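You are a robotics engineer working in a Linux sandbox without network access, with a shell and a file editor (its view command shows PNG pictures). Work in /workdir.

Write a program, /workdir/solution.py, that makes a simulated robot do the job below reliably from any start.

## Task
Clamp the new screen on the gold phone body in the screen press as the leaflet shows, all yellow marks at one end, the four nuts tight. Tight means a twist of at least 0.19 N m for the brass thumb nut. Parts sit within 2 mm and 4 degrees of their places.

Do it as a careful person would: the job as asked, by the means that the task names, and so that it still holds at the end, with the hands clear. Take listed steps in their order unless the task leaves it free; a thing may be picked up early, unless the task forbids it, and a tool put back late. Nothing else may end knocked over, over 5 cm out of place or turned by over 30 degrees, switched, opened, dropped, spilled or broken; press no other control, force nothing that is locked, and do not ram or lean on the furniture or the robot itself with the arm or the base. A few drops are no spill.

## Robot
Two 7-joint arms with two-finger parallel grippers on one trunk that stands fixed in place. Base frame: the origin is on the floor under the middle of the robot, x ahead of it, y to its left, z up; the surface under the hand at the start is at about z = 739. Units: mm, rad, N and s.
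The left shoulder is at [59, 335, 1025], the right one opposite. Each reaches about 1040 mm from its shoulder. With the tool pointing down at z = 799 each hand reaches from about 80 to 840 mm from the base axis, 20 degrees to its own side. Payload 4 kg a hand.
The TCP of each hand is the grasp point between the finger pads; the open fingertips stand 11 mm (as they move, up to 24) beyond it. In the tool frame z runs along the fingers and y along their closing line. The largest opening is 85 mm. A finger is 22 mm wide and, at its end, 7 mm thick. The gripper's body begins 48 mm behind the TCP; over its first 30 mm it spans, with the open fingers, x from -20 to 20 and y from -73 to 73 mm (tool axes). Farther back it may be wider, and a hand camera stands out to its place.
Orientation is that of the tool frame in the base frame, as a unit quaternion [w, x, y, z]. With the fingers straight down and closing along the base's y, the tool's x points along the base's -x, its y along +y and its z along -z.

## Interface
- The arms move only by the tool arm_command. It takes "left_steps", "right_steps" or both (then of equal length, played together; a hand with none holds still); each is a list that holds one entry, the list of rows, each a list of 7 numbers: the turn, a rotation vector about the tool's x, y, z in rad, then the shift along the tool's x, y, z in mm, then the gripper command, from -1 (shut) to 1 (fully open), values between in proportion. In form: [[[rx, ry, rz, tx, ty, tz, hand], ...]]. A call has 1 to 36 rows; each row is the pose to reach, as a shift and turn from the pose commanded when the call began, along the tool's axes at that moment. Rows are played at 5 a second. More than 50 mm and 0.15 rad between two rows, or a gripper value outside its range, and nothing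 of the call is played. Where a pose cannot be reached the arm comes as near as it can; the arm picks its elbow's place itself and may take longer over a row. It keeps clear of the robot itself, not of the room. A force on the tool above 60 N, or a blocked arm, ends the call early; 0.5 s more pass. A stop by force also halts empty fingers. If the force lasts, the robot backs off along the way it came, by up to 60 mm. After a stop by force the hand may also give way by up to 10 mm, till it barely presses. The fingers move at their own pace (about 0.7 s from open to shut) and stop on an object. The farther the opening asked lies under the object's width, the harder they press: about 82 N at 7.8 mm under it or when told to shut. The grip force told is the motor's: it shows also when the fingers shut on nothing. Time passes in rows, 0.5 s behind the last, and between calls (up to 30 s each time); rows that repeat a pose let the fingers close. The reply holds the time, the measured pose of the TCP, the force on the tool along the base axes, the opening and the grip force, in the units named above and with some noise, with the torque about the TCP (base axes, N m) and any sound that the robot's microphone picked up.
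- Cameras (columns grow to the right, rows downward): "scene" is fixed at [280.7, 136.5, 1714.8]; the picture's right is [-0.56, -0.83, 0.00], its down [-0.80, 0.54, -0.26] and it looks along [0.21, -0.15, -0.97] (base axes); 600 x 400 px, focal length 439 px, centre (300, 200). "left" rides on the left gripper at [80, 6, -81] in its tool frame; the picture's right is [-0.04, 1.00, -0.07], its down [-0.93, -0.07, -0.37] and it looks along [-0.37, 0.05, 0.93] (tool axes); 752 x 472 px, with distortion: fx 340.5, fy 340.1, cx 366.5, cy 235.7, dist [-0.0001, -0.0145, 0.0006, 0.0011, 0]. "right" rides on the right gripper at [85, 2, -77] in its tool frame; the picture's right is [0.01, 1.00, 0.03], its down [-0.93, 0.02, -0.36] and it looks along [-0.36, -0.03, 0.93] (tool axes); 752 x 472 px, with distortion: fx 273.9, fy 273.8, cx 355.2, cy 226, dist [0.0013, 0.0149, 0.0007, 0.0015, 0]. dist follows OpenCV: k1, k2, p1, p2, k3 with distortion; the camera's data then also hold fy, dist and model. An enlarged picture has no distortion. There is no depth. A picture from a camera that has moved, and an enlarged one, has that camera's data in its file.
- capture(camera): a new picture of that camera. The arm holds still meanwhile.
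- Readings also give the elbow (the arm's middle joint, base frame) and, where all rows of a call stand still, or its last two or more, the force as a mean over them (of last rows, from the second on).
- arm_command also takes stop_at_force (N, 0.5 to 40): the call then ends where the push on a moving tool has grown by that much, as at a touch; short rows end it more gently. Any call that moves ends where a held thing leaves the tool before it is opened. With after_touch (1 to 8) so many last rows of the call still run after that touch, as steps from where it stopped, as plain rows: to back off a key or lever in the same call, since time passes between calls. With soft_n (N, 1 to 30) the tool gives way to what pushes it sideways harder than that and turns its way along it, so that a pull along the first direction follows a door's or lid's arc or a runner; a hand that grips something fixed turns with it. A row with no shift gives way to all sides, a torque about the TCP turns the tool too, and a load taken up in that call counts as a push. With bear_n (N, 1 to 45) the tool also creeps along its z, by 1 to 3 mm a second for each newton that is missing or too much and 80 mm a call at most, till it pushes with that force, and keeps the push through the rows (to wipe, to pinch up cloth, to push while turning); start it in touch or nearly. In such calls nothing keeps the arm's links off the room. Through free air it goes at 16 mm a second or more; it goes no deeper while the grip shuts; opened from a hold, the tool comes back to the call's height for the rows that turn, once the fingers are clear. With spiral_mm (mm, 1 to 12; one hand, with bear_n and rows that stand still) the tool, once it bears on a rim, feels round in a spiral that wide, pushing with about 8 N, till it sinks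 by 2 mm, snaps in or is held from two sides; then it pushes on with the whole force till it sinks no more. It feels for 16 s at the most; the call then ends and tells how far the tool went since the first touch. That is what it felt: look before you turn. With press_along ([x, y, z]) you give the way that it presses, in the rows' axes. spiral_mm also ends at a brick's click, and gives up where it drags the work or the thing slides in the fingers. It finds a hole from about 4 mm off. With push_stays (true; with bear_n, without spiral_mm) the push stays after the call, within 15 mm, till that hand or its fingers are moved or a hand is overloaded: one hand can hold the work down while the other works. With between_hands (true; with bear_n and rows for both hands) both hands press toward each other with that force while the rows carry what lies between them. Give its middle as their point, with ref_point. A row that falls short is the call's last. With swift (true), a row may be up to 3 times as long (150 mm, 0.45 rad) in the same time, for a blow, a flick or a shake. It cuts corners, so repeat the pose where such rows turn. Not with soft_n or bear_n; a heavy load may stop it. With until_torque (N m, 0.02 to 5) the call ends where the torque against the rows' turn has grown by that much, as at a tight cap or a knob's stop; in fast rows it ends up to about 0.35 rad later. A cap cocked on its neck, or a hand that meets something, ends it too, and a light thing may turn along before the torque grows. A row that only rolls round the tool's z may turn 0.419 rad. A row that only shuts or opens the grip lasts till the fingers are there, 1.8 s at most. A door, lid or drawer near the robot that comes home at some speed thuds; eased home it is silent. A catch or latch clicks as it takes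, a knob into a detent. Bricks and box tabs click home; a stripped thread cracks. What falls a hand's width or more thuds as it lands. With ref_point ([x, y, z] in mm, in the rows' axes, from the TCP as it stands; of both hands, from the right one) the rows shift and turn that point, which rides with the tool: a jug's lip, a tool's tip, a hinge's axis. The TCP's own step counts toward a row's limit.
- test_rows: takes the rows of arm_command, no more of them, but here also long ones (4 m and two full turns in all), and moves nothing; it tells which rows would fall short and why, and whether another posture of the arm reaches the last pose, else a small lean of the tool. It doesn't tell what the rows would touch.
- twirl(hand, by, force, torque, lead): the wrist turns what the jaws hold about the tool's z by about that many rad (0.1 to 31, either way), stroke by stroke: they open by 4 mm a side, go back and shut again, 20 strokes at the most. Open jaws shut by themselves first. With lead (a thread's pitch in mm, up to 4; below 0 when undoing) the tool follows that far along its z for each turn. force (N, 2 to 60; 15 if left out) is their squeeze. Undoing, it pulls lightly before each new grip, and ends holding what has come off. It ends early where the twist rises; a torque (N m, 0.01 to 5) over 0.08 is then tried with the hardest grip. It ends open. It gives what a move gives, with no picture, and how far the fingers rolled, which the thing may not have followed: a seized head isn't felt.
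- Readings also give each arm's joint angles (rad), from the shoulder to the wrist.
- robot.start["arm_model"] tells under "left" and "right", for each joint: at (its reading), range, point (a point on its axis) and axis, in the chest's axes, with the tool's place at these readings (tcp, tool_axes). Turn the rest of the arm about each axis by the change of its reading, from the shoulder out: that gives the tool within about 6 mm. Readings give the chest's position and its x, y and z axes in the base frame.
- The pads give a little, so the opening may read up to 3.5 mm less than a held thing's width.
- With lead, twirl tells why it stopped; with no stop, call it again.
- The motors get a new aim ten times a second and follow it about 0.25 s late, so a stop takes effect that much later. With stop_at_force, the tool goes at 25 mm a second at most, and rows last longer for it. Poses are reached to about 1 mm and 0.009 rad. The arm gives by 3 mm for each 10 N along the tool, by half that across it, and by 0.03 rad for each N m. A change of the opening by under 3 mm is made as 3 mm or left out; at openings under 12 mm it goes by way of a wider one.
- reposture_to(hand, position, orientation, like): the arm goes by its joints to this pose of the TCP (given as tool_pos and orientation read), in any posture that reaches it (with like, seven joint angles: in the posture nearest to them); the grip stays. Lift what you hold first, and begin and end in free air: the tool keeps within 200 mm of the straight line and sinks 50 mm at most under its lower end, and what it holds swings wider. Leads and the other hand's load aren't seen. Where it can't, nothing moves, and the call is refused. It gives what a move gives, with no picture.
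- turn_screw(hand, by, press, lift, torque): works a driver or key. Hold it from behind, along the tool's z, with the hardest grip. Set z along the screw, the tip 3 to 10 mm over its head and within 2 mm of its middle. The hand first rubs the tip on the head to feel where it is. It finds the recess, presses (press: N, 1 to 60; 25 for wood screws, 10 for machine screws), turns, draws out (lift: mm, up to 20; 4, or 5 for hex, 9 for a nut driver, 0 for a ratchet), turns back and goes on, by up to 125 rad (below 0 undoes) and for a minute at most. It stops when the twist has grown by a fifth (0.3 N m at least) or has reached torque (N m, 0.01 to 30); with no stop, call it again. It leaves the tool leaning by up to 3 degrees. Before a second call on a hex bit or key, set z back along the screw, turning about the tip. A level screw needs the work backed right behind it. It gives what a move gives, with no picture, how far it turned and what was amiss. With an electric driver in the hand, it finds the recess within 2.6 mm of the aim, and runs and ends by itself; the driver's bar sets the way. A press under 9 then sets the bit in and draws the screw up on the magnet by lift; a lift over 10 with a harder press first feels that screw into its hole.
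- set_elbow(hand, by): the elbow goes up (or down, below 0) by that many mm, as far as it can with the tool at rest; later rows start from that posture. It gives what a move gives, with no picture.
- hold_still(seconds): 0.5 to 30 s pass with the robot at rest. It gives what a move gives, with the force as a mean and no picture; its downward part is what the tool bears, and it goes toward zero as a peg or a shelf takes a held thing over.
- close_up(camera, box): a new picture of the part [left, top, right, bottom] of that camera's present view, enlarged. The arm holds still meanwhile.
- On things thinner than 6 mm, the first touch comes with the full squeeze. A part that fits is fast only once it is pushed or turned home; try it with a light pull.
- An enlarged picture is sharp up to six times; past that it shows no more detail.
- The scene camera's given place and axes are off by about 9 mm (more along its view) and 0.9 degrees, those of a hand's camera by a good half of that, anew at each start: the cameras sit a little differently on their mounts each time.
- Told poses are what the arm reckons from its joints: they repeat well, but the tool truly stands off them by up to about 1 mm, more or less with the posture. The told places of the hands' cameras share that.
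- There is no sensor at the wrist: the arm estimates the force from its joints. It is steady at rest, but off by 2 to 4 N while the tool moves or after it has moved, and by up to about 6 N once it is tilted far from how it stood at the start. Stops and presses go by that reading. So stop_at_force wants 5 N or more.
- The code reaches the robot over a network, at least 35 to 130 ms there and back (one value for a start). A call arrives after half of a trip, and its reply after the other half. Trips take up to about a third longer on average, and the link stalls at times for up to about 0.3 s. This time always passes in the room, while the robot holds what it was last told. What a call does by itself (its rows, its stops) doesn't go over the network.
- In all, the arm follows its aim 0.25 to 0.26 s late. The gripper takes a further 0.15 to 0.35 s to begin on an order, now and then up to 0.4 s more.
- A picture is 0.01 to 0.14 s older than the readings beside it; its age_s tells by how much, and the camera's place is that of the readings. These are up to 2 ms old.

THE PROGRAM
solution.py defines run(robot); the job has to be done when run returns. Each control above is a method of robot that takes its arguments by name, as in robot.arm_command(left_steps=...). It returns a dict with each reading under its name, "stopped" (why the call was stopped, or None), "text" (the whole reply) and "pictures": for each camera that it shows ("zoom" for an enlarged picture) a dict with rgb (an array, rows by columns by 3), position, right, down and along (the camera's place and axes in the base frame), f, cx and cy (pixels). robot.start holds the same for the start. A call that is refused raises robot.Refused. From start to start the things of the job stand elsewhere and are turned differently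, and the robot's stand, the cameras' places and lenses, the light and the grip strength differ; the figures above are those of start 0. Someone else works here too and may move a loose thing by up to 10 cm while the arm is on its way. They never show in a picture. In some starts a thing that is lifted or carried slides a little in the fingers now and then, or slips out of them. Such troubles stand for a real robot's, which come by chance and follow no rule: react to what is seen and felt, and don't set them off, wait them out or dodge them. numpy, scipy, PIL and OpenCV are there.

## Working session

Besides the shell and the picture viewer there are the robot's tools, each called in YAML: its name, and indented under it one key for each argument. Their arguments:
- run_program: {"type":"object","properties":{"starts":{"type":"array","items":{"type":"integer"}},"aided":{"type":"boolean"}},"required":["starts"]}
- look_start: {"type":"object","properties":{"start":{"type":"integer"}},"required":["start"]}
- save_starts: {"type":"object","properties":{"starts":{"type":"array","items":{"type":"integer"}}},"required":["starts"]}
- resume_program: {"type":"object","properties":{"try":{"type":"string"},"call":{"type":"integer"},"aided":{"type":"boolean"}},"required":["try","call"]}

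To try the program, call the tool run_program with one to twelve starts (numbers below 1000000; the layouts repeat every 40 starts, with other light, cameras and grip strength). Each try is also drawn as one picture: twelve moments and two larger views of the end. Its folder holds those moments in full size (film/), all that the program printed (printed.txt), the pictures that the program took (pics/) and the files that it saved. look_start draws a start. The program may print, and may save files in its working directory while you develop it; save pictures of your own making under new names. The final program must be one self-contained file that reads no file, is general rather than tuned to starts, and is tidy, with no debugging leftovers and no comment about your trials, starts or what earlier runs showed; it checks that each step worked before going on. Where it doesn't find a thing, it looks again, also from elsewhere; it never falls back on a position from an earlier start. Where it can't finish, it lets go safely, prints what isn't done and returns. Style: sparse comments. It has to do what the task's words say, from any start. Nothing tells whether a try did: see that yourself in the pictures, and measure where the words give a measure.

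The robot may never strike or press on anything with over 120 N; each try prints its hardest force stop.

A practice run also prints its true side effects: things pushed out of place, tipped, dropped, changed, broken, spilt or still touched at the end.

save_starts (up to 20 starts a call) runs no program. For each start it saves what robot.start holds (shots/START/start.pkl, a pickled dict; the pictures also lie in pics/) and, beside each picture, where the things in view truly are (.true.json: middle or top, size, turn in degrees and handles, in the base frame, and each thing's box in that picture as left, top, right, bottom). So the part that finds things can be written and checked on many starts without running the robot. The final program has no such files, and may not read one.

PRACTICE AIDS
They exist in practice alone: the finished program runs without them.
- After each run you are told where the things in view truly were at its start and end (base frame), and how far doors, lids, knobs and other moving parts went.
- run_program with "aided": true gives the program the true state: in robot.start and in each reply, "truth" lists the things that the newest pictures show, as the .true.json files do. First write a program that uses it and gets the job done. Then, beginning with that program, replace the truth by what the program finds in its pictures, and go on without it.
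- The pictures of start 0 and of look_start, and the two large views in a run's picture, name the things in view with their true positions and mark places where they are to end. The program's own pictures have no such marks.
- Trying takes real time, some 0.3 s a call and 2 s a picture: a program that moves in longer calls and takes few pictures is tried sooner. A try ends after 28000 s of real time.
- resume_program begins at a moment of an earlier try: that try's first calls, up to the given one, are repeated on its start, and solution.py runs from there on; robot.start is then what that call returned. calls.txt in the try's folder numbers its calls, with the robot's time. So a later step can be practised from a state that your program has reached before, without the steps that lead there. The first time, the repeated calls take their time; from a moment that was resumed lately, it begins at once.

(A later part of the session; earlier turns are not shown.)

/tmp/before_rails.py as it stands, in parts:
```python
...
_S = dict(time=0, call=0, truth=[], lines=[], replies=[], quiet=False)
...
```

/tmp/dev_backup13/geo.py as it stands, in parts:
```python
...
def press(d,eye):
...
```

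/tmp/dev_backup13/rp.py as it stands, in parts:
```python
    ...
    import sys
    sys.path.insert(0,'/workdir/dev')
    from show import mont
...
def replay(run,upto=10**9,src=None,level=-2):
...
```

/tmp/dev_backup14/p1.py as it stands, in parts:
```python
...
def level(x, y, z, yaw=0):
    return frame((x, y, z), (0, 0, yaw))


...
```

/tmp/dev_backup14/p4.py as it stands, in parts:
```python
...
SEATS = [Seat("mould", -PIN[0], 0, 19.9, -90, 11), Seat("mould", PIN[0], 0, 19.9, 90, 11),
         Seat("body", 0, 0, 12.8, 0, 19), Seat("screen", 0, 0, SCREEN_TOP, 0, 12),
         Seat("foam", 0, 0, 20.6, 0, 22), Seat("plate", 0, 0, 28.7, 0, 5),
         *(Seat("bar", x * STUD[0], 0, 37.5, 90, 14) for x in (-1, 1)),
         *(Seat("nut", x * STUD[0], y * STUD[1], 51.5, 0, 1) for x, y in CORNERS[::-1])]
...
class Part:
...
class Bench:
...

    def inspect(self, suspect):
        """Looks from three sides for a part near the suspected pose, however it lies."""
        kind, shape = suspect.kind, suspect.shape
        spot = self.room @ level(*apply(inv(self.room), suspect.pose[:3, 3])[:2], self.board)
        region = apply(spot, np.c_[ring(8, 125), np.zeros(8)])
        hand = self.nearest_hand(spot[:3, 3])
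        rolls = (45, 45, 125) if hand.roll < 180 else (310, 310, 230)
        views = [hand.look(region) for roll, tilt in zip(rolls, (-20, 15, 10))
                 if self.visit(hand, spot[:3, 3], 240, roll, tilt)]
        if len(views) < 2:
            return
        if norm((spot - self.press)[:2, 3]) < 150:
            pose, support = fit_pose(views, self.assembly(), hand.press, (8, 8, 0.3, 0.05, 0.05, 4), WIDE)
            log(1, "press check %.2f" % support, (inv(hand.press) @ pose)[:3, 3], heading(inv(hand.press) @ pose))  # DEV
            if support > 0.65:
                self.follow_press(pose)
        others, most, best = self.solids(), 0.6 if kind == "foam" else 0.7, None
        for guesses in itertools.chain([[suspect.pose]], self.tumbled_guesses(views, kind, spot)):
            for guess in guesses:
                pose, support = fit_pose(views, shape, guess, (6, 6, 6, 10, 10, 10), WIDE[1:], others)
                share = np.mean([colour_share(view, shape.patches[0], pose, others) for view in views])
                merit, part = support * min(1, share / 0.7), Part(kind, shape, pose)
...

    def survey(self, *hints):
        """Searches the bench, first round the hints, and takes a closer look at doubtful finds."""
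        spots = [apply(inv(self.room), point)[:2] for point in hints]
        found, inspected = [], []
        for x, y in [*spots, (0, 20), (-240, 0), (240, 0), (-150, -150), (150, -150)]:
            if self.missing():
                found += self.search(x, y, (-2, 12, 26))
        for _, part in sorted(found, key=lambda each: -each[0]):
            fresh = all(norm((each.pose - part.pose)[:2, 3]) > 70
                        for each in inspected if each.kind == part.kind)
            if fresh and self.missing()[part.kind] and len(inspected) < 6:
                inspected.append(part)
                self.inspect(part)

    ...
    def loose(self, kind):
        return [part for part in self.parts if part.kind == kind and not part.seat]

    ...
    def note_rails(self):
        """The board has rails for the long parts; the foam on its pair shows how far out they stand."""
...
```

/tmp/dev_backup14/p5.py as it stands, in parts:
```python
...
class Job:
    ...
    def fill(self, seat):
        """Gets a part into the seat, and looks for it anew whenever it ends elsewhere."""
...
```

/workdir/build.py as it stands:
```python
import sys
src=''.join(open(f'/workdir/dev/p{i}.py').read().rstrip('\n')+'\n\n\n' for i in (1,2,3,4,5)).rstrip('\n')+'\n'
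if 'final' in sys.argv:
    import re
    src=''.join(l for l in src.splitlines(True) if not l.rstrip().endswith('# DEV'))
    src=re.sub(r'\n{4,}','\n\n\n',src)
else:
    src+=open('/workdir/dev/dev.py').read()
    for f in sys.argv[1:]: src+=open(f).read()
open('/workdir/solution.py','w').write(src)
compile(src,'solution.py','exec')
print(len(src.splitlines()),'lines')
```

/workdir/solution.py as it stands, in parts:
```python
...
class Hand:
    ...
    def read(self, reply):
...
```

```bash
cd /workdir && grep -n "press check\|inspect\|RETRY" runs/059_start772/log.txt; echo; grep -n "inspect\|RETRY\|plan screen" runs/058_start772/log.txt | cut -c1-220; python - <<'E'
import sys;sys.path.insert(0,'/workdir/dev')
from rp import *
s=open('/workdir/runs/058_start772/solution.py').read()
new=open('/workdir/dev/p4.py').read()
a=s.index('    def inspect(');b=s.index('    def survey(')
s=s[:a]+new[new.index('    def inspect('):new.index('    def survey(')]+s[b:]
open('/tmp/hyb.py','w').write(s)
G,job,fits=replay('058_start772/',src='/tmp/hyb.py')
for l in G['_S']['lines']:
    if any(k in l for k in('press check','inspect','RETRY','plan screen')): print(l[:220])
E
```

```text
284:0| 141  237.5 RETRY bar it slipped out of the fingers
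330:1| 148  249.8 inspect bar (-269.5 10.8 21.0 y101.6 s0.1) 3 0.94 (-260.3 10.4 2.6 y107.5 s18.4) 

223:1|  82  136.0 plan screen ways_to_seat 3.4 left w 54/65 [ 0.   -0.   16.59] tilt 0 lean -0 roll 297 | tilt -0 lean 0 roll 127 | (0.0 0.0 14.6 y0.0 s0.0)
233:0|  89  150.8 RETRY screen it slipped out of the fingers
278:1|  95  161.9 inspect screen (-41.3 15.7 65.4 y45.5 s0.1) 3 0.95 (-108.4 52.6 -3.1 y89.5 s14.2) 
279:1|  95  161.9 plan screen ways_to_seat 13.1 left w 54/65 [ 0.   -0.89 16.7 ] tilt -0 lean 12 roll 187 | tilt -0 lean -2 roll 129 | (0.0 0.0 14.6 y0.0 s0.0)
286:0| 100  186.8 RETRY screen the fingers did not get hold
292:1| 107  199.3 inspect screen (-108.2 52.4 -2.9 y89.5 s14.3) 3 0.92 (-108.3 52.7 -2.9 y89.9 s14.1) 
293:1| 107  199.3 plan screen ways_to_seat 10.2 left w 54/65 [ 0.  -0.  17.9] tilt -0 lean 14 roll 183 | tilt -0 lean 0 roll 127 | (0.0 0.0 14.6 y0.0 s0.0)
300:0| 112  209.3 RETRY screen the fingers did not get hold
306:1| 119  221.7 inspect screen (-108.5 52.8 -3.2 y90.0 s14.2) 3 0.96 (-106.8 53.2 -3.2 y89.8 s14.2) 
307:1| 119  221.7 plan screen ways_to_seat 14.2 left w 54/65 [ 6.54 -0.89 16.7 ] tilt -0 lean 12 roll 188 | tilt -0 lean -2 roll 130 | (0.0 0.0 14.6 y0.0 s0.0)
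314:0| 124  236.5 RETRY screen the fingers did not get hold
320:1| 131  249.0 inspect screen (-107.0 53.1 -2.8 y89.9 s14.3) 3 0.94 (-106.9 53.7 -3.2 y89.9 s14.1) 
321:1| 131  249.0 plan screen ways_to_seat 16.1 left w 54/65 [ 6.54 -0.89 16.7 ] tilt -0 lean 12 roll 188 | tilt -0 lean -2 roll 130 | (0.0 0.0 14.6 y0.0 s0.0)
322:1| 131  249.0 plan screen ways_aside 24.9 left w 54/65 [18.68 -0.89 16.7 ] tilt -0 lean 12 roll 188 | tilt -0 lean -2 roll 182 | (-79.8 -145.1 -15.3 y45.0 s0.0)
329:0| 136  264.9 RETRY screen the fingers did not get hold
336:1| 144  279.4 inspect screen (-107.1 53.7 -3.3 y89.9 s14.2) 3 0.95 (-106.6 54.2 -3.2 y89.8 s14.2) 
337:1| 144  279.4 plan screen ways_to_seat 14.2 left w 54/65 [-6.54 -0.89 16.7 ] tilt -0 lean 12 roll 188 | tilt -0 lean -2 roll 129 | (0.0 0.0 14.6 y0.0 s0.0)
344:0| 149  295.4 RETRY screen the fingers did not get hold
351:1| 157  309.9 inspect screen (-106.5 54.2 -3.1 y89.9 s14.4) 3 0.95 (-102.6 60.9 -3.2 y89.6 s14.5) 
352:1| 157  309.9 plan screen ways_to_seat 17.4 left w 54/65 [ 0.   -0.89 16.7 ] tilt 0 lean 12 roll 188 | tilt -0 lean -2 roll 129 | (0.0 0.0 14.6 y0.0 s0.0)
353:1| 157  309.9 plan screen ways_aside 25.3 left w 54/65 [18.68 -0.89 16.7 ] tilt 0 lean 12 roll 188 | tilt -0 lean -2 roll 182 | (-79.8 -145.1 -15.3 y45.0 s0.0)
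360:0| 162  323.6 RETRY screen the fingers did not get hold
607:1| 170  338.1 inspect screen (-102.7 61.1 -2.9 y89.6 s14.6) 3 0.70
629:1| 174  373.7 plan screen ways_to_seat 4.3 left w 54/65 [ 0.   -0.   16.59] tilt -0 lean -0 roll 205 | tilt -0 lean 0 roll 127 | (0.0 0.0 14.6 y0.0 s0.0)
633:0| 177  381.1 RETRY screen it is not where it was
878:1| 183  391.8 inspect screen (-100.4 59.7 3.6 y89.4 s0.1) 3 0.70
900:1| 187  427.2 plan screen ways_to_seat 3.2 left w 54/65 [ 0.   -0.   16.59] tilt -0 lean 0 roll 205 | tilt -0 lean 0 roll 127 | (0.0 0.0 14.6 y0.0 s0.0)
903:0| 189  432.8 RETRY screen it is not where it was
1148:1| 195  443.4 inspect screen (-101.5 61.2 6.0 y89.3 s0.2) 3 0.70
1170:1| 199  478.9 plan screen ways_to_seat 4.1 left w 54/65 [-6.54 -0.   16.59] tilt -0 lean 0 roll 205 | tilt -0 lean 0 roll 127 | (0.0 0.0 14.6 y0.0 s0.0)
1173:0| 201  484.4 RETRY screen it is not where it was
1418:1| 207  495.1 inspect screen (-100.9 61.1 4.2 y89.4 s0.3) 3 0.70
1460:1| 215  535.3 plan screen ways_to_seat 6.5 left w 54/65 [ 6.54 -0.   16.59] tilt -0 lean 0 roll 205 | tilt -0 lean 0 roll 128 | (0.0 0.0 14.6 y0.0 s0.0)
1463:0| 217  540.8 RETRY screen it is not where it was
1708:1| 223  551.4 inspect screen (-100.4 60.3 2.0 y89.4 s0.2) 3 0.70
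1750:1| 231  591.7 plan screen ways_to_seat 6.9 left w 54/65 [ 0.   -0.   16.59] tilt -0 lean 0 roll 205 | tilt -0 lean 0 roll 127 | (0.0 0.0 14.6 y0.0 s0.0)
1753:0| 233  597.2 RETRY screen it is not where it was
1998:1| 239  607.8 inspect screen (-100.4 60.1 2.1 y89.4 s0.2) 3 0.70
2040:1| 247  648.0 plan screen ways_to_seat 6.6 left w 54/65 [-6.54 -0.   16.59] tilt -0 lean 0 roll 205 | tilt -0 lean 0 roll 127 | (0.0 0.0 14.6 y0.0 s0.0)
2043:0| 249  653.5 RETRY screen it is not where it was
2288:1| 255  664.1 inspect screen (-100.4 60.1 2.6 y89.4 s0.2) 3 0.70
2629:1| 289  743.7 inspect screen (-100.2 60.2 1.6 y89.2 s0.4) 3 0.70
2874:1| 295  783.7 inspect screen (11.3 1.5 12.6 y-0.2 s0.2) 3 0.70
2959:1| 301  824.6 inspect screen (-309.3 -16.1 23.8 y-84.0 s0.0) 3 0.70
2965:1| 308  852.0 inspect screen (163.2 -21.7 23.8 y180.0 s0.0) 3 0.70
3050:1| 314  892.6 inspect screen (316.2 -5.7 23.8 y-96.0 s0.0) 3 0.70
3136:1| 321  921.7 inspect screen (-307.7 76.9 9.8 y84.0 s0.0) 3 0.70
3158:1| 325  942.9 plan screen ways_to_seat 7.0 left w 54/65 [ 6.54 -0.   16.59] tilt -0 lean 0 roll 205 | tilt -0 lean 0 roll 128 | (0.0 0.0 14.6 y0.0 s0.0)
3167:0| 330  955.6 RETRY screen the fingers did not get hold
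3173:1| 337  967.7 inspect screen (-106.7 58.3 -2.4 y90.3 s0.5) 3 0.95 (-107.9 58.3 -2.9 y90.2 s14.3) 
Trying the screen again: it slipped out of the fingers
Trying the screen again: the fingers did not get hold
Trying the screen again: the fingers did not get hold
Trying the screen again: the fingers did not get hold
Trying the screen again: the fingers did not get hold
Trying the screen again: the fingers did not get hold
Trying the screen again: the fingers did not get hold
replay diverges at 172 capture close_up
1|  82  136.0 plan screen ways_to_seat 3.4 left w 54/65 [ 0.   -0.   16.59] tilt 0 lean -0 roll 297 | tilt -0 lean 0 roll 127 | (0.0 0.0 14.6 y0.0 s0.0)
0|  89  150.8 RETRY screen it slipped out of the fingers
1|  95  161.9 press check 0.83 [0.53 0.12 0.26] 0.02
1|  95  161.9 inspect screen (-41.8 15.6 65.4 y45.5 s0.1) 3 0.95 (-108.9 52.5 -3.1 y89.5 s14.2) 
1|  95  161.9 plan screen ways_to_seat 13.1 left w 54/65 [ 0.   -0.89 16.7 ] tilt -0 lean 12 roll 187 | tilt -0 lean -2 roll 129 | (0.0 0.0 14.6 y0.0 s0.0)
0| 100  186.8 RETRY screen the fingers did not get hold
1| 107  199.3 press check 0.89 [-0.01 -0.32  0.62] -0.10
1| 107  199.3 inspect screen (-108.8 52.4 -2.9 y89.6 s14.3) 3 0.92 (-108.9 52.8 -2.9 y90.0 s14.1) 
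1| 107  199.3 plan screen ways_to_seat 10.2 left w 54/65 [ 0.  -0.  17.9] tilt -0 lean 14 roll 183 | tilt -0 lean 0 roll 127 | (0.0 0.0 14.6 y-0.0 s0.0)
0| 112  209.3 RETRY screen the fingers did not get hold
1| 119  221.7 press check 0.89 [1.18 0.43 0.26] -0.05
1| 119  221.7 inspect screen (-110.3 52.3 -3.2 y90.1 s14.2) 3 0.96 (-108.7 52.7 -3.2 y90.0 s14.2) 
1| 119  221.7 plan screen ways_to_seat 14.2 left w 54/65 [ 6.54 -0.89 16.7 ] tilt -0 lean 12 roll 188 | tilt -0 lean -2 roll 130 | (-0.0 0.0 14.6 y-0.0 s0.0)
0| 124  236.5 RETRY screen the fingers did not get hold
1| 131  249.0 press check 0.85 [0.12 0.12 0.38] -0.01
1| 131  249.0 inspect screen (-109.0 52.5 -2.8 y90.0 s14.3) 3 0.94 (-108.8 53.1 -3.2 y90.0 s14.1) 
1| 131  249.0 plan screen ways_to_seat 16.1 left w 54/65 [ 6.54 -0.89 16.7 ] tilt -0 lean 12 roll 188 | tilt -0 lean -2 roll 130 | (0.0 0.0 14.6 y-0.0 s0.0)
1| 131  249.0 plan screen ways_aside 24.9 left w 54/65 [18.68 -0.89 16.7 ] tilt -0 lean 12 roll 188 | tilt -0 lean -2 roll 182 | (-81.2 -145.7 -15.3 y45.1 s0.0)
0| 136  264.9 RETRY screen the fingers did not get hold
1| 144  279.4 press check 0.84 [0.04 0.15 0.15] 0.14
1| 144  279.4 inspect screen (-109.0 53.2 -3.3 y89.9 s14.2) 3 0.94 (-108.5 53.7 -3.2 y89.8 s14.2) 
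1| 144  279.4 plan screen ways_to_seat 17.1 left w 54/65 [-4.06 -0.88 17.89] tilt -7 lean 12 roll 188 | tilt -7 lean -2 roll 135 | (0.0 0.0 14.6 y-0.0 s0.0)
1| 144  279.4 plan screen ways_aside 25.1 left w 54/65 [18.68 -0.89 16.7 ] tilt -0 lean 12 roll 188 | tilt -0 lean -2 roll 182 | (-81.6 -145.6 -15.3 y45.0 s0.0)
0| 149  295.4 RETRY screen the fingers did not get hold
1| 157  309.9 press check 0.86 [ 3.22  0.13 -0.09] -0.11
1| 157  309.9 inspect screen (-111.7 53.4 -3.1 y90.0 s14.4) 3 0.95 (-107.8 60.1 -3.2 y89.7 s14.5) 
1| 157  309.9 plan screen ways_to_seat 17.5 left w 54/65 [ 0.   -0.89 16.7 ] tilt 0 lean 12 roll 188 | tilt -0 lean -2 roll 130 | (0.0 0.0 14.6 y-0.0 s0.0)
1| 157  309.9 plan screen ways_aside 25.3 left w 54/65 [18.68 -0.89 16.7 ] tilt 0 lean 12 roll 188 | tilt -0 lean -2 roll 182 | (-84.6 -145.9 -15.3 y45.1 s0.0)
0| 162  323.6 RETRY screen the fingers did not get hold
1| 170  338.1 press check 0.83 [2.92 0.42 0.04] -0.16
1| 170  338.1 inspect screen (-111.0 59.5 -3.0 y89.9 s14.6) 3 0.95 (-107.8 58.3 -2.9 y89.9 s14.5) 
1| 170  338.1 plan screen ways_to_seat 16.0 left w 54/65 [-6.54 -0.89 16.7 ] tilt -0 lean 12 roll 188 | tilt -0 lean -2 roll 129 | (0.0 0.0 14.6 y-0.0 s0.0)
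1| 170  338.1 plan screen ways_aside 25.0 left w 54/65 [18.68 -0.89 16.7 ] tilt -0 lean 12 roll 188 | tilt -0 lean -2 roll 182 | (-87.1 -146.6 -15.3 y45.3 s0.0)
```

```bash
cd /workdir && cat dev/mkresume.py; ls /tmp/*.py | head -80; sed -n 80,100p runs/058_start772/calls.txt | cut -c1-150
```

```text
# mkresume.py run call exp.py : solution.py = current parts + the bench's state at that call + experiment(job)
import sys,base64,subprocess;sys.path.insert(0,'/workdir/dev')
from rp import *
G,job,fits=replay(sys.argv[1],int(sys.argv[2]));b=job.bench
L=lambda a:None if a is None else np.array(a).tolist()
st=dict(scale=float(b.scale),press=L(b.press),room=L(b.room),rails=L(getattr(b,"rails",pickle.load(open("/tmp/rails.pkl","rb")))),parts=[(p.kind,L(p.pose),None if p.seat is None else G['SEATS'].index(p.seat)) for p in b.parts],
  hands=[dict({k:L(getattr(h,k)) for k in('aim','grip','mount','camera_fix','press','hold','parked')},part=b.parts.index(h.part) if h.part in b.parts else None) for h in b.hands])
open('/tmp/state.py','w').write('''
_STATE=%r
def _run(robot):
    robot.start["pictures"]={c:robot.capture(camera=c)["pictures"][c] for c in("left","right")}
    robot.start["arm_model"]={c:dict(point=[0,(58.5,335*k,0)]) for c,k in(("left",1),("right",-1))}
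    job=Job(robot);b=job.bench;b.resize(_STATE["scale"]);b.press=np.array(_STATE["press"]);b.room=np.array(_STATE["room"]);b.rails=np.array(_STATE["rails"])
    for k,p,s in _STATE["parts"]:
        b.parts.append(Part(k,b.shapes[k],np.array(p)));b.parts[-1].seat=None if s is None else SEATS[s]
    for h,s in zip(b.hands,_STATE["hands"]):
        for k,v in s.items(): setattr(h,k,np.array(v) if isinstance(v,list) else v)
        h.part=None if s["part"] is None else b.parts[s["part"]]
    experiment(job)
'''%st)
subprocess.run(['python','/workdir/build.py','/tmp/state.py',*sys.argv[3:]])
/tmp/a.py
/tmp/all.py
/tmp/b.py
/tmp/before_rails.py
/tmp/bias.py
/tmp/cap.py
/tmp/cmp_rails.py
/tmp/collect.py
/tmp/creep.py
/tmp/d17.py
/tmp/drop.py
/tmp/e.py
/tmp/ends.py
/tmp/exp.py
/tmp/final_031.py
/tmp/final_038.py
/tmp/final_045.py
/tmp/foam.py
/tmp/hyb.py
/tmp/meas.py
/tmp/meas2.py
/tmp/mm.py
/tmp/new.py
/tmp/ovr.py
/tmp/pe.py
/tmp/pm.py
/tmp/post.py
/tmp/psize.py
/tmp/pt.py
/tmp/pull.py
/tmp/pv.py
/tmp/rails.py
/tmp/s2.py
/tmp/state.py
/tmp/t3.py
/tmp/t_push.py
/tmp/t_rail.py
/tmp/v.py
/tmp/why.py
/tmp/wings.py
80 134.4 s arm_command
81 136.0 s arm_command
82 136.1 s close_up
83 138.5 s arm_command
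84 138.6 s close_up
85 142.3 s arm_command
86 143.5 s arm_command
87 145.1 s arm_command
88 146.5 s arm_command
89 150.8 s arm_command
90 155.8 s arm_command
91 155.9 s close_up
92 158.3 s arm_command
93 158.4 s close_up
94 161.9 s arm_command
95 162.0 s close_up
96 175.1 s arm_command
97 175.2 s close_up
98 179.2 s arm_command
99 184.8 s arm_command
100 186.8 s arm_command
```

```bash
cd /workdir && cat > /tmp/exp.py <<'E'

def experiment(job):
    b=job.bench;_S["level"]=-1
    b.note_rails()
    for p in b.loose("screen"): b.parts.remove(p)
    b.inspect(Part("screen",b.shapes["screen"],b.press@level(-41.3,15.7,65.4,45.5)))
    try:
        job.fill(SEATS[3])
    finally:
        for l in _S["lines"]:
            if any(k in l for k in("plan","RETRY","inspect","press check","placed","gripped","pushed")): print(l[:230])
E
python dev/mkresume.py 058_start772/ 89 /tmp/exp.py
```

```text
1845 lines
Trying the screen again: it slipped out of the fingers
```

resume_program:
  try: "058_start772"
  call: 89

```text
start 772: the program ran to its end; ended at 480 s after 114 calls; force stops 0; side effects: none; picture: runs/060_start772/film.png
truly, at the start (base frame, mm): green mould end middle [666.0, 104.0, 755.0], turned -156.0 degrees; blue clamp bar middle [548.0, 294.0, 755.0], turned -74.0 degrees; green mould end middle [656.0, -24.0, 755.0], turned -1.0 degrees; blue clamp bar middle [585.0, -237.0, 755.0], turned 91.0 degrees; gold phone body middle [516.0, 197.0, 755.0], turned 93.0 degrees; new white screen middle [608.0, 203.0, 753.0], turned 103.0 degrees; orange foam pad middle [551.0, -148.0, 753.0], turned -85.0 degrees; black pressure plate middle [638.0, -140.0, 755.0], turned 70.0 degrees; brass thumb nut middle [497.0, 333.0, 750.0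], turned 11.0 degrees; brass thumb nut middle [566.0, 351.0, 750.0], turned 173.0 degrees; brass thumb nut middle [555.0, -296.0, 750.0], turned 148.0 degrees; brass thumb nut middle [654.0, -276.0, 750.0], turned -45.0 degrees; screen press middle [559.0, 26.0, 770.0], turned -85.0 degrees; grey job board middle [588.0, 29.0, 745.0], turned -85.0 degrees; blue contact plate middle [582.0, -416.0, 754.0], turned -96.0 degrees; green radio board middle [658.0, -424.0, 754.0], turned -96.0 degrees
truly, at the end (base frame, mm): green mould end middle [551.0, 83.0, 767.0], turned 96.0 degrees; blue clamp bar middle [548.0, 294.0, 755.0], turned -74.0 degrees; green mould end middle [565.0, -30.0, 767.0], turned -84.0 degrees; blue clamp bar middle [585.0, -237.0, 755.0], turned 91.0 degrees; gold phone body middle [558.0, 26.0, 765.0], turned -83.0 degrees; new white screen middle [558.0, 27.0, 770.0], turned -84.0 degrees; orange foam pad middle [551.0, -148.0, 752.0], turned -85.0 degrees; black pressure plate middle [638.0, -139.0, 755.0], turned 70.0 degrees; brass thumb nut middle [496.0, 334.0, 750.0], turned 12.0 degrees; brass thumb nut middle [566.0, 351.0, 750.0], turned 173.0 degrees; brass thumb nut middle [555.0, -295.0, 750.0], turned 148.0 degrees; brass thumb nut middle [654.0, -276.0, 750.0], turned -45.0 degrees; screen press middle [558.0, 26.0, 770.0], turned -84.0 degrees; grey job board middle [588.0, 29.0, 745.0], turned -85.0 degrees; leaflet middle [856.0, 148.0, 871.0], turned -99.0 degrees; blue contact plate middle [582.0, -416.0, 754.0], turned -96.0 degrees
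.3 inspect screen (-164.3 52.0 -2.7 y90.0 s14.3) 3 0.92 (-108.8 52.0 -2.8 y90.0 s13.8) 
1|  46  258.3 plan screen ways_to_seat inf
1|  46  258.3 plan screen ways_aside inf
1|  46  258.3 plan screen ways_to_tip 21.1 right w 53/63 [27.92 -4.56 17.44] tilt 42 lean 0 roll 285 | tilt 42 lean -0 roll 310 | (-160.2 -145.1 -8.9 y90.0 s13.7)
1|  46  258.3 plan screen ways_to_push 10.6 left w 0/0 [ 18.72 -47.13  18.99] tilt -0 lean -0 roll 238 | tilt -0 lean 0 roll 235 | (-156.4 24.5 -2.9 y90.0 s13.8)
1|  51  283.1 pushed [-31.59  44.84  -0.3 ] [ 0.3 -1.8 -1.1]
1|  58  294.6 inspect screen (-156.8 24.5 -3.2 y90.0 s14.1) 3 0.94 (-108.8 51.4 -2.9 y90.0 s13.8) 
1|  58  294.6 plan screen ways_to_seat inf
1|  58  294.6 plan screen ways_aside inf
1|  58  294.6 plan screen ways_to_tip 24.9 right w 53/58 [27.95 -4.56 17.44] tilt 42 lean -0 roll 285 | tilt 42 lean -0 roll 310 | (-160.2 -145.1 -8.9 y90.0 s13.7)
1|  58  294.6 plan screen ways_to_push 10.9 left w 0/0 [ 59.38 -43.18  19.36] tilt -0 lean 0 roll 266 | tilt -0 lean -0 roll 265 | (-163.8 -43.9 -3.2 y90.0 s13.8)
1|  64  323.6 pushed [-100.19   45.23   -0.32] [ 1.5 -1.8  0.9]
1|  71  334.2 inspect screen (-163.5 -44.1 -3.0 y90.1 s14.1) 3 0.70
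1|  75  369.7 plan screen ways_to_seat inf
1|  75  369.7 plan screen ways_aside inf
1|  75  369.7 plan screen ways_to_tip inf
1|  75  369.7 plan screen ways_to_push 14.1 left w 0/0 [ 55.12 -45.02  25.36] tilt 21 lean 0 roll 290 | tilt 21 lean 0 roll 301 | (-163.1 -70.5 -6.0 y90.1 s0.3)
1|  80  394.8 pushed [-41.22  13.58   6.84] [ 1.  -1.1  2.6]
1|  87  404.8 press check 0.81 [-0.36 -1.19  0.39] 1.18
1|  87  404.8 inspect screen (-124.9 -12.0 -4.4 y88.8 s0.4) 3 0.94 (-108.4 -2.1 -3.1 y89.2 s14.4) 
1|  87  404.8 plan screen ways_to_seat inf
1|  87  404.8 plan screen ways_aside inf
1|  87  404.8 plan screen ways_to_tip inf
1|  87  404.8 plan screen ways_to_push 4.5 left w 0/0 [71.92 -4.27 20.08] tilt -0 lean 0 roll 206 | tilt -0 lean 0 roll 211 | (-108.4 -112.1 -3.4 y89.2 s14.4)
1|  93  436.7 pushed [-108.42  -12.59   -0.01] [ 1.3 -1.4  0.5]
1| 100  448.5 inspect screen (-108.7 -111.7 -3.4 y89.2 s14.4) 3 0.96 (-125.4 -99.7 -12.0 y74.6 s3.5) 
1| 100  448.5 plan screen ways_to_seat 2.5 left w 54/65 [ 0.   -0.   16.59] tilt 3 lean -1 roll 204 | tilt -0 lean 0 roll 128 | (0.0 0.0 14.6 y-0.0 s0.0)
1| 104  464.9 gripped screen 54.2 54.3 [-1.3 -0.9  1.8] [-0.4  -0.15 -0.16]
0| 114  480.3 placed screen off [-0.29  0.28  0.71] [ 0.08 -0.18 -0.13]
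 114  480.3 end: real 388 cpu 124 retries 2
```

```bash
cd /workdir && grep -v "^[23]|" runs/060_start772/log.txt | cut -c1-220 | head -70
```

```text
1|   8  162.1 press check 0.82 [0.47 0.17 0.08] 0.01
1|   8  162.1 inspect screen (-41.8 15.5 65.4 y45.5 s0.0) 3 0.95 (-109.0 52.6 -3.4 y89.5 s14.2) 
1|   8  162.1 plan screen ways_to_seat inf
1|   8  162.1 plan screen ways_aside inf
1|   8  162.1 plan screen ways_to_tip 19.3 left w 53/63 [30.28 -4.87 18.1 ] tilt -35 lean 0 roll 133 | tilt -35 lean 0 roll 147 | (-80.5 -145.5 -8.7 y135.0 s14.1)
1|  10  179.3 locate screen (-108.8 52.3 -3.4 y89.5 s14.1) 1.00 c1.00 [-0.28 -0.15 -0.02] [0.05 0.03 0.  ] 
1|  13  185.7 gripped screen 53.1 30.0 [  2.2 -10.7   6.9] [ 0.49 -8.77  6.41]
0|  14  188.0 RETRY screen the fingers did not get hold
1|  21  199.4 press check 0.85 [-0.29 -0.23  0.43] 0.04
1|  21  199.4 inspect screen (-108.5 52.6 -3.4 y89.4 s14.1) 3 0.93 (-108.9 52.1 -3.0 y89.9 s14.3) 
1|  21  199.4 plan screen ways_to_seat inf
1|  21  199.4 plan screen ways_aside inf
1|  21  199.4 plan screen ways_to_tip 18.9 left w 53/63 [37.95 -4.31 15.68] tilt -0 lean 0 roll 204 | tilt -0 lean -0 roll 208 | (-160.4 -144.9 -8.6 y90.0 s14.3)
1|  23  208.2 locate screen (-109.0 52.1 -3.0 y89.9 s14.3) 0.99 c1.00 [0.04 0.06 0.03] [ 0.05  0.13 -0.  ] 
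1|  26  214.7 gripped screen 53.1 37.2 [ 2.4 -8.3  4.1] [ 0.97 -7.08  3.63]
0|  27  216.3 RETRY screen the fingers did not get hold
1|  34  228.4 press check 0.90 [-0.03 -0.05  0.33] -0.08
1|  34  228.4 inspect screen (-109.0 52.0 -3.0 y90.0 s14.3) 3 0.93 (-108.9 51.8 -3.1 y89.9 s14.1) 
1|  34  228.4 plan screen ways_to_seat inf
1|  34  228.4 plan screen ways_aside inf
1|  34  228.4 plan screen ways_to_tip 21.4 right w 53/63 [27.92 -4.7  17.57] tilt 42 lean -0 roll 285 | tilt 42 lean -0 roll 310 | (-160.2 -145.1 -8.7 y90.0 s14.0)
1|  34  228.4 plan screen ways_to_push 10.5 left w 0/0 [  2.   -43.    19.94] tilt -0 lean -0 roll 208 | tilt -0 lean -0 roll 204 | (-163.9 51.8 -3.2 y89.9 s14.1)
1|  36  236.1 locate screen (-109.1 52.0 -2.7 y90.0 s14.3) 0.94 c1.00 [0.25 0.15 0.48] [-0.23  0.03  0.07] 
1|  39  246.1 pushed [-5.24 54.86  0.5 ] [ 0.1 -1.7  0.5]
1|  46  258.3 inspect screen (-164.3 52.0 -2.7 y90.0 s14.3) 3 0.92 (-108.8 52.0 -2.8 y90.0 s13.8) 
1|  46  258.3 plan screen ways_to_seat inf
1|  46  258.3 plan screen ways_aside inf
1|  46  258.3 plan screen ways_to_tip 21.1 right w 53/63 [27.92 -4.56 17.44] tilt 42 lean 0 roll 285 | tilt 42 lean -0 roll 310 | (-160.2 -145.1 -8.9 y90.0 s13.7)
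1|  46  258.3 plan screen ways_to_push 10.6 left w 0/0 [ 18.72 -47.13  18.99] tilt -0 lean -0 roll 238 | tilt -0 lean 0 roll 235 | (-156.4 24.5 -2.9 y90.0 s13.8)
1|  48  272.5 locate screen (-109.1 51.7 -3.1 y90.0 s14.1) 0.91 c1.00 [-0.27  0.37 -0.14] [-0.38  0.08  0.06] 
1|  51  283.1 pushed [-31.59  44.84  -0.3 ] [ 0.3 -1.8 -1.1]
1|  58  294.6 inspect screen (-156.8 24.5 -3.2 y90.0 s14.1) 3 0.94 (-108.8 51.4 -2.9 y90.0 s13.8) 
1|  58  294.6 plan screen ways_to_seat inf
1|  58  294.6 plan screen ways_aside inf
1|  58  294.6 plan screen ways_to_tip 24.9 right w 53/58 [27.95 -4.56 17.44] tilt 42 lean -0 roll 285 | tilt 42 lean -0 roll 310 | (-160.2 -145.1 -8.9 y90.0 s13.7)
1|  58  294.6 plan screen ways_to_push 10.9 left w 0/0 [ 59.38 -43.18  19.36] tilt -0 lean 0 roll 266 | tilt -0 lean -0 roll 265 | (-163.8 -43.9 -3.2 y90.0 s13.8)
1|  60  309.6 locate screen (-109.0 51.3 -2.7 y90.1 s14.1) 0.97 c1.00 [-0.05  0.15  0.24] [-0.31 -0.03  0.05] 
1|  64  323.6 pushed [-100.19   45.23   -0.32] [ 1.5 -1.8  0.9]
1|  71  334.2 inspect screen (-163.5 -44.1 -3.0 y90.1 s14.1) 3 0.70
1|  75  369.7 found screen (-108.1 24.7 -5.8 y90.1 s0.3) 0.82 
1|  75  369.7 plan screen ways_to_seat inf
1|  75  369.7 plan screen ways_aside inf
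1|  75  369.7 plan screen ways_to_tip inf
1|  75  369.7 plan screen ways_to_push 14.1 left w 0/0 [ 55.12 -45.02  25.36] tilt 21 lean 0 roll 290 | tilt 21 lean 0 roll 301 | (-163.1 -70.5 -6.0 y90.1 s0.3)
1|  77  383.4 locate screen (-107.6 24.0 -4.3 y90.0 s0.4) 0.62 c1.00 [-0.69 -0.55  1.47] [-0.12  0.16 -0.1 ] 
1|  80  394.8 pushed [-41.22  13.58   6.84] [ 1.  -1.1  2.6]
1|  87  404.8 press check 0.81 [-0.36 -1.19  0.39] 1.18
1|  87  404.8 inspect screen (-124.9 -12.0 -4.4 y88.8 s0.4) 3 0.94 (-108.4 -2.1 -3.1 y89.2 s14.4) 
1|  87  404.8 plan screen ways_to_seat inf
1|  87  404.8 plan screen ways_aside inf
1|  87  404.8 plan screen ways_to_tip inf
1|  87  404.8 plan screen ways_to_push 4.5 left w 0/0 [71.92 -4.27 20.08] tilt -0 lean 0 roll 206 | tilt -0 lean 0 roll 211 | (-108.4 -112.1 -3.4 y89.2 s14.4)
1|  89  421.9 locate screen (-108.7 -2.5 -3.2 y89.2 s14.4) 0.99 c1.00 [-0.48  0.3   0.  ] [-0.03  0.27  0.02] 
1|  93  436.7 pushed [-108.42  -12.59   -0.01] [ 1.3 -1.4  0.5]
1| 100  448.5 inspect screen (-108.7 -111.7 -3.4 y89.2 s14.4) 3 0.96 (-125.4 -99.7 -12.0 y74.6 s3.5) 
1| 100  448.5 plan screen ways_to_seat 2.5 left w 54/65 [ 0.   -0.   16.59] tilt 3 lean -1 roll 204 | tilt -0 lean 0 roll 128 | (0.0 0.0 14.6 y-0.0 s0.0)
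1| 102  459.3 locate screen (-125.4 -99.9 -11.7 y74.7 s3.6) 0.99 c1.00 [-0.11 -0.07  0.26] [-0.11 -0.15  0.02] 
1| 104  464.9 gripped screen 54.2 54.3 [-1.3 -0.9  1.8] [-0.4  -0.15 -0.16]
1| 105  466.5 rises 15.30 [-0.4 -0.6 -0.6]
1| 108  471.2 sight screen 0.94 c1.00 [ 0.88 -0.03 -0.03] [-0.56 -0.29  0.85] 
1| 110  473.9 sight screen 0.95 c1.00 [ 0.31 -0.48  0.01] [-0.3  -0.04 -0.01] 
1| 111  476.8 down screen [0.78 0.17 0.9 ] [-0.4  0.   7.1]
1| 114  480.3 locate screen (-0.4 0.4 15.4 y-0.1 s0.2) 0.88 c1.00 [-0.39  0.43  0.84] [ 0.05 -0.2  -0.11] 
0| 114  480.3 placed screen off [-0.29  0.28  0.71] [ 0.08 -0.18 -0.13]
-1| 114  480.3 end: real 388 cpu 124 retries 2
```

View /workdir/runs/060_start772/film.png

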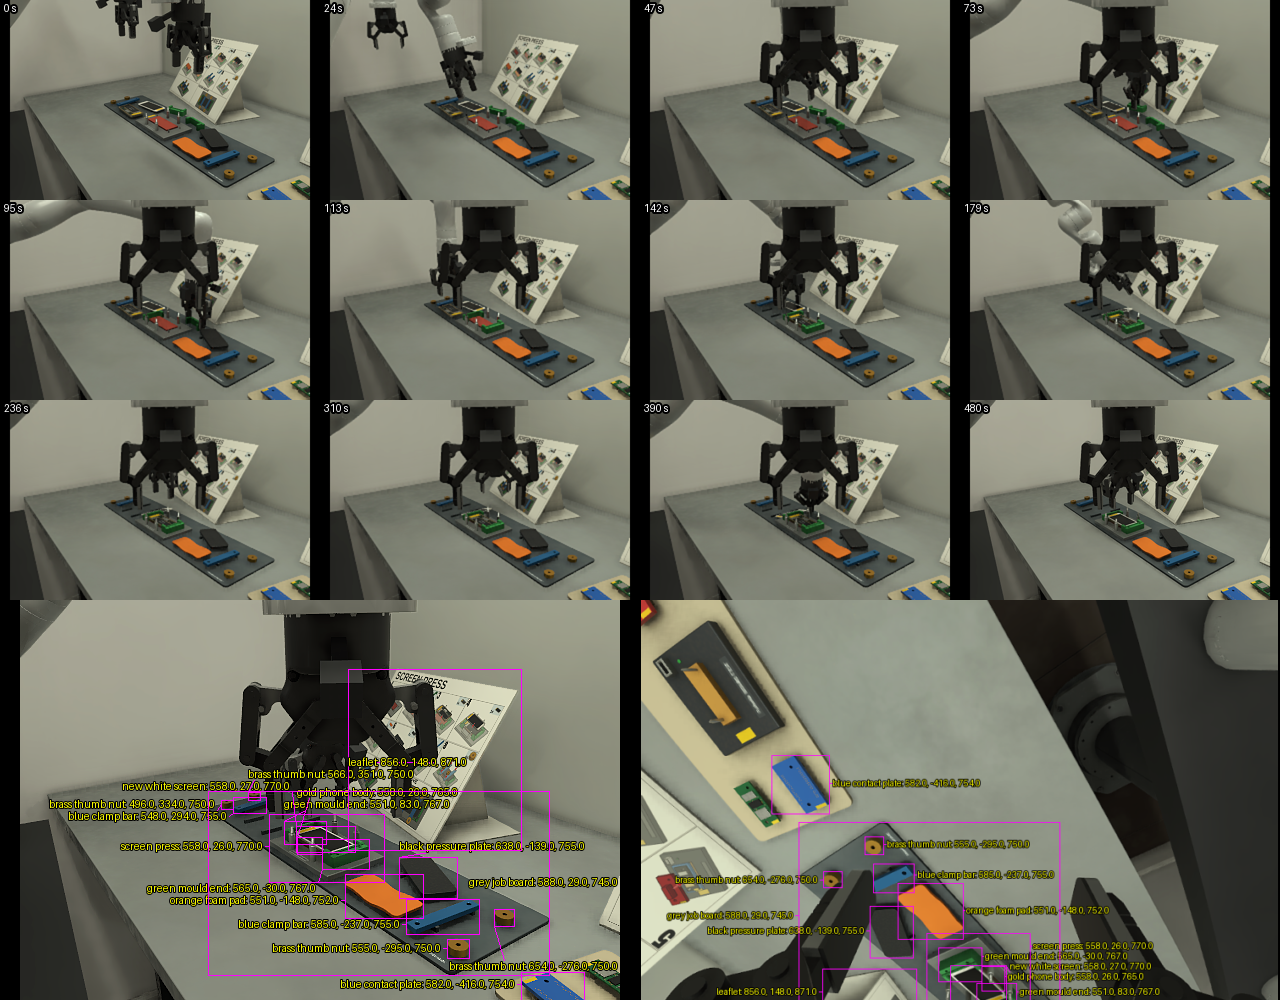

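```bash
cd /workdir && python build.py final && cp solution.py /tmp/final_061.py && grep -nE "_S\b|\blog\(|truth|DEV" solution.py; awk 'length>112' solution.py; python -m pyflakes solution.py 2>&1 | head; sed -n '/^# -* vision/,/^# -* hands/p' solution.py
```

```text
1723 lines
405:        foreign = ramp(norm(np.log((profile + 10) / (inner + 10))), 0.2, 0.5)
466:    return np.log(rgb + 6) @ np.array([[1, 0, 1 / 3], [-1, 1, 1 / 3], [0, -1, 1 / 3]])
512:        maps = {**colour_maps(rgb, view.hand.white), **self.edge_maps(np.log(rgb + 6))}
python3.13: No module named pyflakes
# ------------------------------------------------------------------ vision

def camera_pose(picture):
    pose = frame(picture["position"])
    u, _, vt = np.linalg.svd(np.c_[picture["right"], picture["down"], picture["along"]])
    pose[:3, :3] = u @ vt
    return pose


class View:
    """An undistorted picture from a hand's camera."""

    def __init__(self, picture, hand):
        rgb = np.ascontiguousarray(picture["rgb"], np.uint8)
        self.focal = picture["f"]
        self.centre = np.array([picture["cx"], picture["cy"]]) - 0.5
        if "dist" in picture:
            ideal = np.array([[self.focal, 0, self.centre[0]], [0, self.focal, self.centre[1]], [0, 0, 1]])
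            lens = ideal.copy()
            lens[1, 1] = picture["fy"]
            rgb = cv2.undistort(rgb, lens, np.array(picture["dist"], float), None, ideal)
        self.rgb = cv2.GaussianBlur(rgb.astype(np.float32), (0, 0), 0.7)
        self.grain = max(0.4, np.median(norm(self.rgb[::4, 2::4] - self.rgb[::4, :-2:4])) / 2)
        self.told = camera_pose(picture)
        self.hand = hand
        self.fingers = hand.solids()

    @property
    def pose(self):
        return self.told @ self.hand.camera_fix

    def pixels(self, points):
        """Pixels of points given in the camera's frame."""
        return points[..., :2] / np.maximum(points[..., 2:], 1) * self.focal + self.centre

    def shows(self, pixels, margin=4):
        size = np.array(self.rgb.shape[1::-1])
        return np.minimum(pixels, size - 1 - pixels).min(-1) > margin

    def colours(self, pixels):
        return cv2.remap(self.rgb, pixels.astype(np.float32), None, cv2.INTER_LINEAR,
                         borderMode=cv2.BORDER_REPLICATE)


def match_edges(view, shape, pose, reach, others):
    """Rows of a model point, the plane of sight of the edge found near it, weight and pixel size."""
    camera = view.pose
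    to_camera = inv(camera) @ pose
    edges = shape.seen_from(inv(to_camera)[:3, 3])
    hidden = blocked(np.r_[view.fingers, others], apply(pose, edges[:, :3]), camera[:3, 3], -0.4)
    edges = edges[~hidden & view.shows(view.pixels(apply(to_camera, edges[:, :3])), 8)]
    if len(edges) < 8:
        return np.zeros((0, 9))
    points, cues = apply(to_camera, edges[:, :3]), edges[:, 6:]
    across = unit(np.cross(edges[:, 3:6] @ to_camera[:3, :3].T, points)[:, :2])
    along = np.c_[-across[:, 1], across[:, 0]]
    pixels, pixel_size = view.pixels(points), points[:, 2] / view.focal
    span = np.maximum((reach + shape.give) / pixel_size, 2)
    count = int(np.clip(span.max() / 0.7, 6, 40))
    steps = np.arange(-count - 2, count + 3) / count
    track = pixels[:, None] + across[:, None] * np.outer(span, steps)[..., None]
    spread = np.maximum(1, span / 8)[:, None, None] * along[:, None]
    profile = np.mean([view.colours(track + k * spread) for k in range(-2, 3)], axis=0)
    coarse = reach > 1.6
    if coarse:
        profile = gaussian_filter1d(profile, count / 14, axis=1)
    slope = (profile[:, 2:] - profile[:, :-2]) * (count / span / 2)[:, None, None]
    contrast = norm(slope)
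    relative = slope / (profile[:, 1:-1] + 10)
    agreement = (relative * cues[:, None]).sum(-1)
    cued = cues.any(1)[:, None]
    if coarse:
        strength = np.where(cued, np.maximum(agreement, 0), norm(relative))
    else:
        strength = contrast
    before, middle, after = strength[:, :-2], strength[:, 1:-1], strength[:, 2:]
    peaks = (middle > before) & (middle >= after) & (agreement >= -0.3 * norm(relative))[:, 1:-1]
    merit = peaks * np.where(cued & coarse, middle, np.sqrt(middle)) * np.exp(-steps[2:-2] ** 2)
    trust = np.ones_like(merit)
    if shape.plain:
        # The rim of a plain top is the first edge on the way out.
        inner = view.colours((pixels + across * (span + 2.5 / pixel_size)[:, None])[:, None])
        foreign = ramp(norm(np.log((profile + 10) / (inner + 10))), 0.2, 0.5)
        passed = np.cumsum(foreign[:, ::-1], 1)[:, ::-1] * (span * pixel_size / count)[:, None]
        trust = np.exp(-(passed[:, 2:-2] / (np.maximum(1, 2 * pixel_size[:, None]) + reach / 8)) ** 2)
    best = np.arange(len(edges)), (merit * trust).argmax(1)
    curve = np.minimum(before[best] - 2 * middle[best] + after[best], -1e-9)
    offset = steps[2:-2][best[1]] + np.clip((before[best] - after[best]) / curve, -1, 1) / (2 * count)
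    seen = contrast[:, 1:-1][best]
    weight = (merit[best] > 0) * ramp(trust[best], 0, 0.4) * seen ** 2 / (seen ** 2 + (1.5 * view.grain) ** 2)
    if coarse and cued.any():
        weight *= np.where(cued[:, 0], 1, 0.1)
    found = (pixels + across * (offset * span)[:, None] - view.centre) / view.focal
    normals = unit(np.c_[across, -(across * found).sum(1)]) @ camera[:3, :3].T
    return np.c_[edges[:, :3], normals, -normals @ camera[:3, 3], weight, pixel_size]


Fit = namedtuple("Fit", "pose support")
WIDE, NEAR, FINE = (9, 6, 4, 2.5, 1.5, 1), (4, 2.5, 1.5, 1, 0.8), (1.5, 1, 0.8)


def strongest(fits):
    return max(fits, key=lambda fit: fit.support)


def fit_pose(views, shape, guess, slack, reaches=NEAR, others=NOTHING):
    """Moves a shape onto its edges; slack is the doubt about the guess along and about its axes."""
    pose, support = guess, 0
    prior = np.diag(1 / np.array(slack, float) ** 2)
    for reach in reaches:
        rows = np.concatenate([match_edges(view, shape, pose, reach, others) for view in views])
        if len(rows) < 20:
            return Fit(guess, 0)
        points, planes, weight, pixel_size = rows[:, :3], rows[:, 3:7], rows[:, 7], rows[:, 8]
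        noise = np.maximum((reach + shape.give) / 4, pixel_size / 2)
        for _ in range(4):
            local = planes @ pose
            miss = (local[:, :3] * points).sum(1) + local[:, 3]
            slopes = np.c_[local[:, :3], np.radians(np.cross(points, local[:, :3]))]
            weighted = slopes.T * (weight / (noise ** 2 + miss ** 2) / 2)
            drift = inv(guess) @ pose
            step = np.linalg.solve(weighted @ slopes + prior,
                                   -weighted @ miss - prior @ np.r_[drift[:3, 3], turn_of(drift)])
            pose = pose @ frame(step[:3], step[3:])
        support = np.mean((np.abs(miss) < 1.75 * noise) & (weight > 0.5))
    return Fit(pose, support)


def best_fit(view, shape, guesses, slack, others, reaches=NEAR):
    """The fit from the first guess, unless a wider search gives a clearly better one."""
    first = fit_pose([view], shape, guesses[0], slack, reaches, others)
    if first.support > 0.92:
        return first
    rival = strongest(fit_pose([view], shape, guess, slack, NEAR, others) for guess in guesses)
    return rival if rival.support > first.support + 0.08 else first


def ramp(values, zero, one):
    return np.clip((values - zero) / (one - zero), 0, 1)


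def tones(rgb):
    """Red over green, green over blue, and brightness, all as logarithms."""
    return np.log(rgb + 6) @ np.array([[1, 0, 1 / 3], [-1, 1, 1 / 3], [0, -1, 1 / 3]])


def white_point(rgb):
    warm, sunny, light = tones(rgb[::6, ::6].reshape(-1, 3)).T
    return np.array([np.median(warm), np.median(sunny), np.percentile(light, 70)])


def colour_maps(rgb, white):
    warm, sunny, light = np.moveaxis(tones(rgb) - white, 2, 0)
    grey = ramp(np.hypot(warm, sunny), 0.35, 0.15)
    local = light - cv2.blur(light, (25, 25))
    yellow = ramp(sunny, 0.25, 0.5) * ramp(warm, 0.52, 0.38) * ramp(warm, -0.2, 0)
    return dict(grey=grey, black=grey * ramp(light, 0, -0.4),
                light=ramp(local, -0.1, 0.15), dark=ramp(local, 0.3, 0.05),
                yellow=cv2.dilate(yellow, np.ones((3, 3))), red=ramp(warm, 0.2, 0.4),
                orange=ramp(warm, 0.28, 0.42) * ramp(sunny, 0.3, 0.55),
                green=ramp(warm, -0.15, -0.35) * ramp(sunny, 0.1, 0.25),
                blue=ramp(warm, -0.1, -0.3) * ramp(sunny, -0.05, -0.2))


def colour_share(view, patch, pose, others, if_hidden=0):
    """How much of a patch of colour is seen where the pose puts it."""
    colour, points = patch[0], apply(pose, patch[1])
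    pixels = view.pixels(apply(inv(view.pose), points))
    seen = view.shows(pixels) & ~blocked(np.r_[view.fingers, others], points, view.pose[:3, 3])
    rgb = view.colours(pixels[None])
    return colour_maps(rgb, view.hand.white)[colour][0, seen].mean() if seen.any() else if_hidden


class TopView:
    """A picture laid flat on a level plane, as maps of colours and of edge directions."""
    CELL, DIRECTIONS, BORDER = 1.5, 12, 80

    def __init__(self, view, plane, half_size, ignored=NOTHING):
        eye = view.pose[:3, 3]
        self.plane, self.eye = plane, apply(inv(plane), eye)
        self.xs, self.ys = (np.arange(-half, half, self.CELL) for half in half_size)
        x, y = np.meshgrid(self.xs, self.ys)
        points = apply(plane, np.dstack([x, y, 0 * x]))
        pixels = view.pixels(apply(inv(view.pose), points))
        sparse = points[2::5, 2::5]
        hidden = blocked(np.r_[view.fingers, ignored], 2 * sparse.reshape(-1, 3) - eye, eye, 2)
        hidden = cv2.resize(hidden.reshape(sparse.shape[:2]).astype(np.float32), x.shape[::-1]) > 0
        seen = view.shows(pixels) & ~hidden
        rgb = view.colours(pixels)
        maps = {**colour_maps(rgb, view.hand.white), **self.edge_maps(np.log(rgb + 6))}
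        self.maps = {key: np.pad(np.where(seen, values, 0.3).astype(np.float32), self.BORDER)
                     for key, values in maps.items()}

    def edge_maps(self, logs):
        dx, dy = (cv2.Sobel(logs, cv2.CV_32F, *order) / 8 for order in ((1, 0), (0, 1)))
        cos, sin = (dx * dx - dy * dy).sum(2), (2 * dx * dy).sum(2)
        power = np.hypot(cos, sin) + 1e-12
        strength = power / (power + max(0.03 ** 2, 9 * np.median(power)))
        maps = dict(plain=ramp(cv2.dilate(np.sqrt(power), np.ones((5, 5))), 0.2, 0.08))
        for index in range(self.DIRECTIONS):
            angle = 2 * np.pi * index / self.DIRECTIONS
            aligned = strength * ramp(-(cos * np.cos(angle) + sin * np.sin(angle)) / power, 0.7, 0.95)
            maps[index] = cv2.GaussianBlur(cv2.dilate(aligned, np.ones((3, 3))), (0, 0), 0.8)
        return maps

    def mean_at(self, keys, offsets):
        total = np.zeros((len(self.ys), len(self.xs)), np.float32)
        cells = np.clip(np.round(offsets / self.CELL).astype(int) + self.BORDER, 0, 2 * self.BORDER)
        for key, (x, y) in zip(keys, cells.tolist()):
            total += self.maps[key][y:y + len(self.ys), x:x + len(self.xs)]
        return total / len(offsets)

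    def scores(self, shape, edges, pose):
        """How well the shape matches at each shift from a pose in the plane's frame."""
        def flat(points):
            sight = apply(pose, points) - self.eye
            return self.eye[:2] - sight[:, :2] * self.eye[2] / sight[:, 2:]

        spots = flat(edges[:, :3])
        dx, dy = (flat(edges[:, :3] + edges[:, 3:6]) - spots).T
        keys = np.round(np.arctan2(dy, dx) / np.pi * self.DIRECTIONS).astype(int) % self.DIRECTIONS
        scores = self.mean_at(keys.tolist(), spots)
        for colour, points in shape.patches:
            scores *= self.mean_at(itertools.repeat(colour), flat(points))
        return scores

    def find_level(self, shape, yaws, count):
        """The best places for a shape whose top lies in the plane, as Fits."""
        edges = shape.edges[np.abs(shape.edges[:, 2]) < 2.4][::2]
        best, best_yaw = np.zeros((2, len(self.ys), len(self.xs)), np.float32)
        for yaw in yaws:
            scores = self.scores(shape, edges, level(0, 0, 0, yaw))
            best_yaw[scores > best] = yaw
            best = np.maximum(best, scores)
        for _ in range(count):
            _, score, _, (x, y) = cv2.minMaxLoc(best)
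            if score > 0.15:
                yield Fit(self.plane @ level(self.xs[x], self.ys[y], 0, best_yaw[y, x]), score)
            cv2.circle(best, (x, y), 12, 0, -1)

    def find_tumbled(self, shape, attitude):
        """The best place for a shape in that attitude with its middle in the plane, as a Fit."""
        pose, edges = attitude @ frame((0, 0, shape.height / 2)), shape.edges[::2]
        edges = edges[~blocked(shape.solids, edges[:, :3], apply(inv(pose), self.eye), -0.25)]
        _, score, _, (x, y) = cv2.minMaxLoc(self.scores(shape, edges, pose))
        return Fit(self.plane @ level(self.xs[x], self.ys[y], 0) @ pose, score)


# ------------------------------------------------------------------- hands
```

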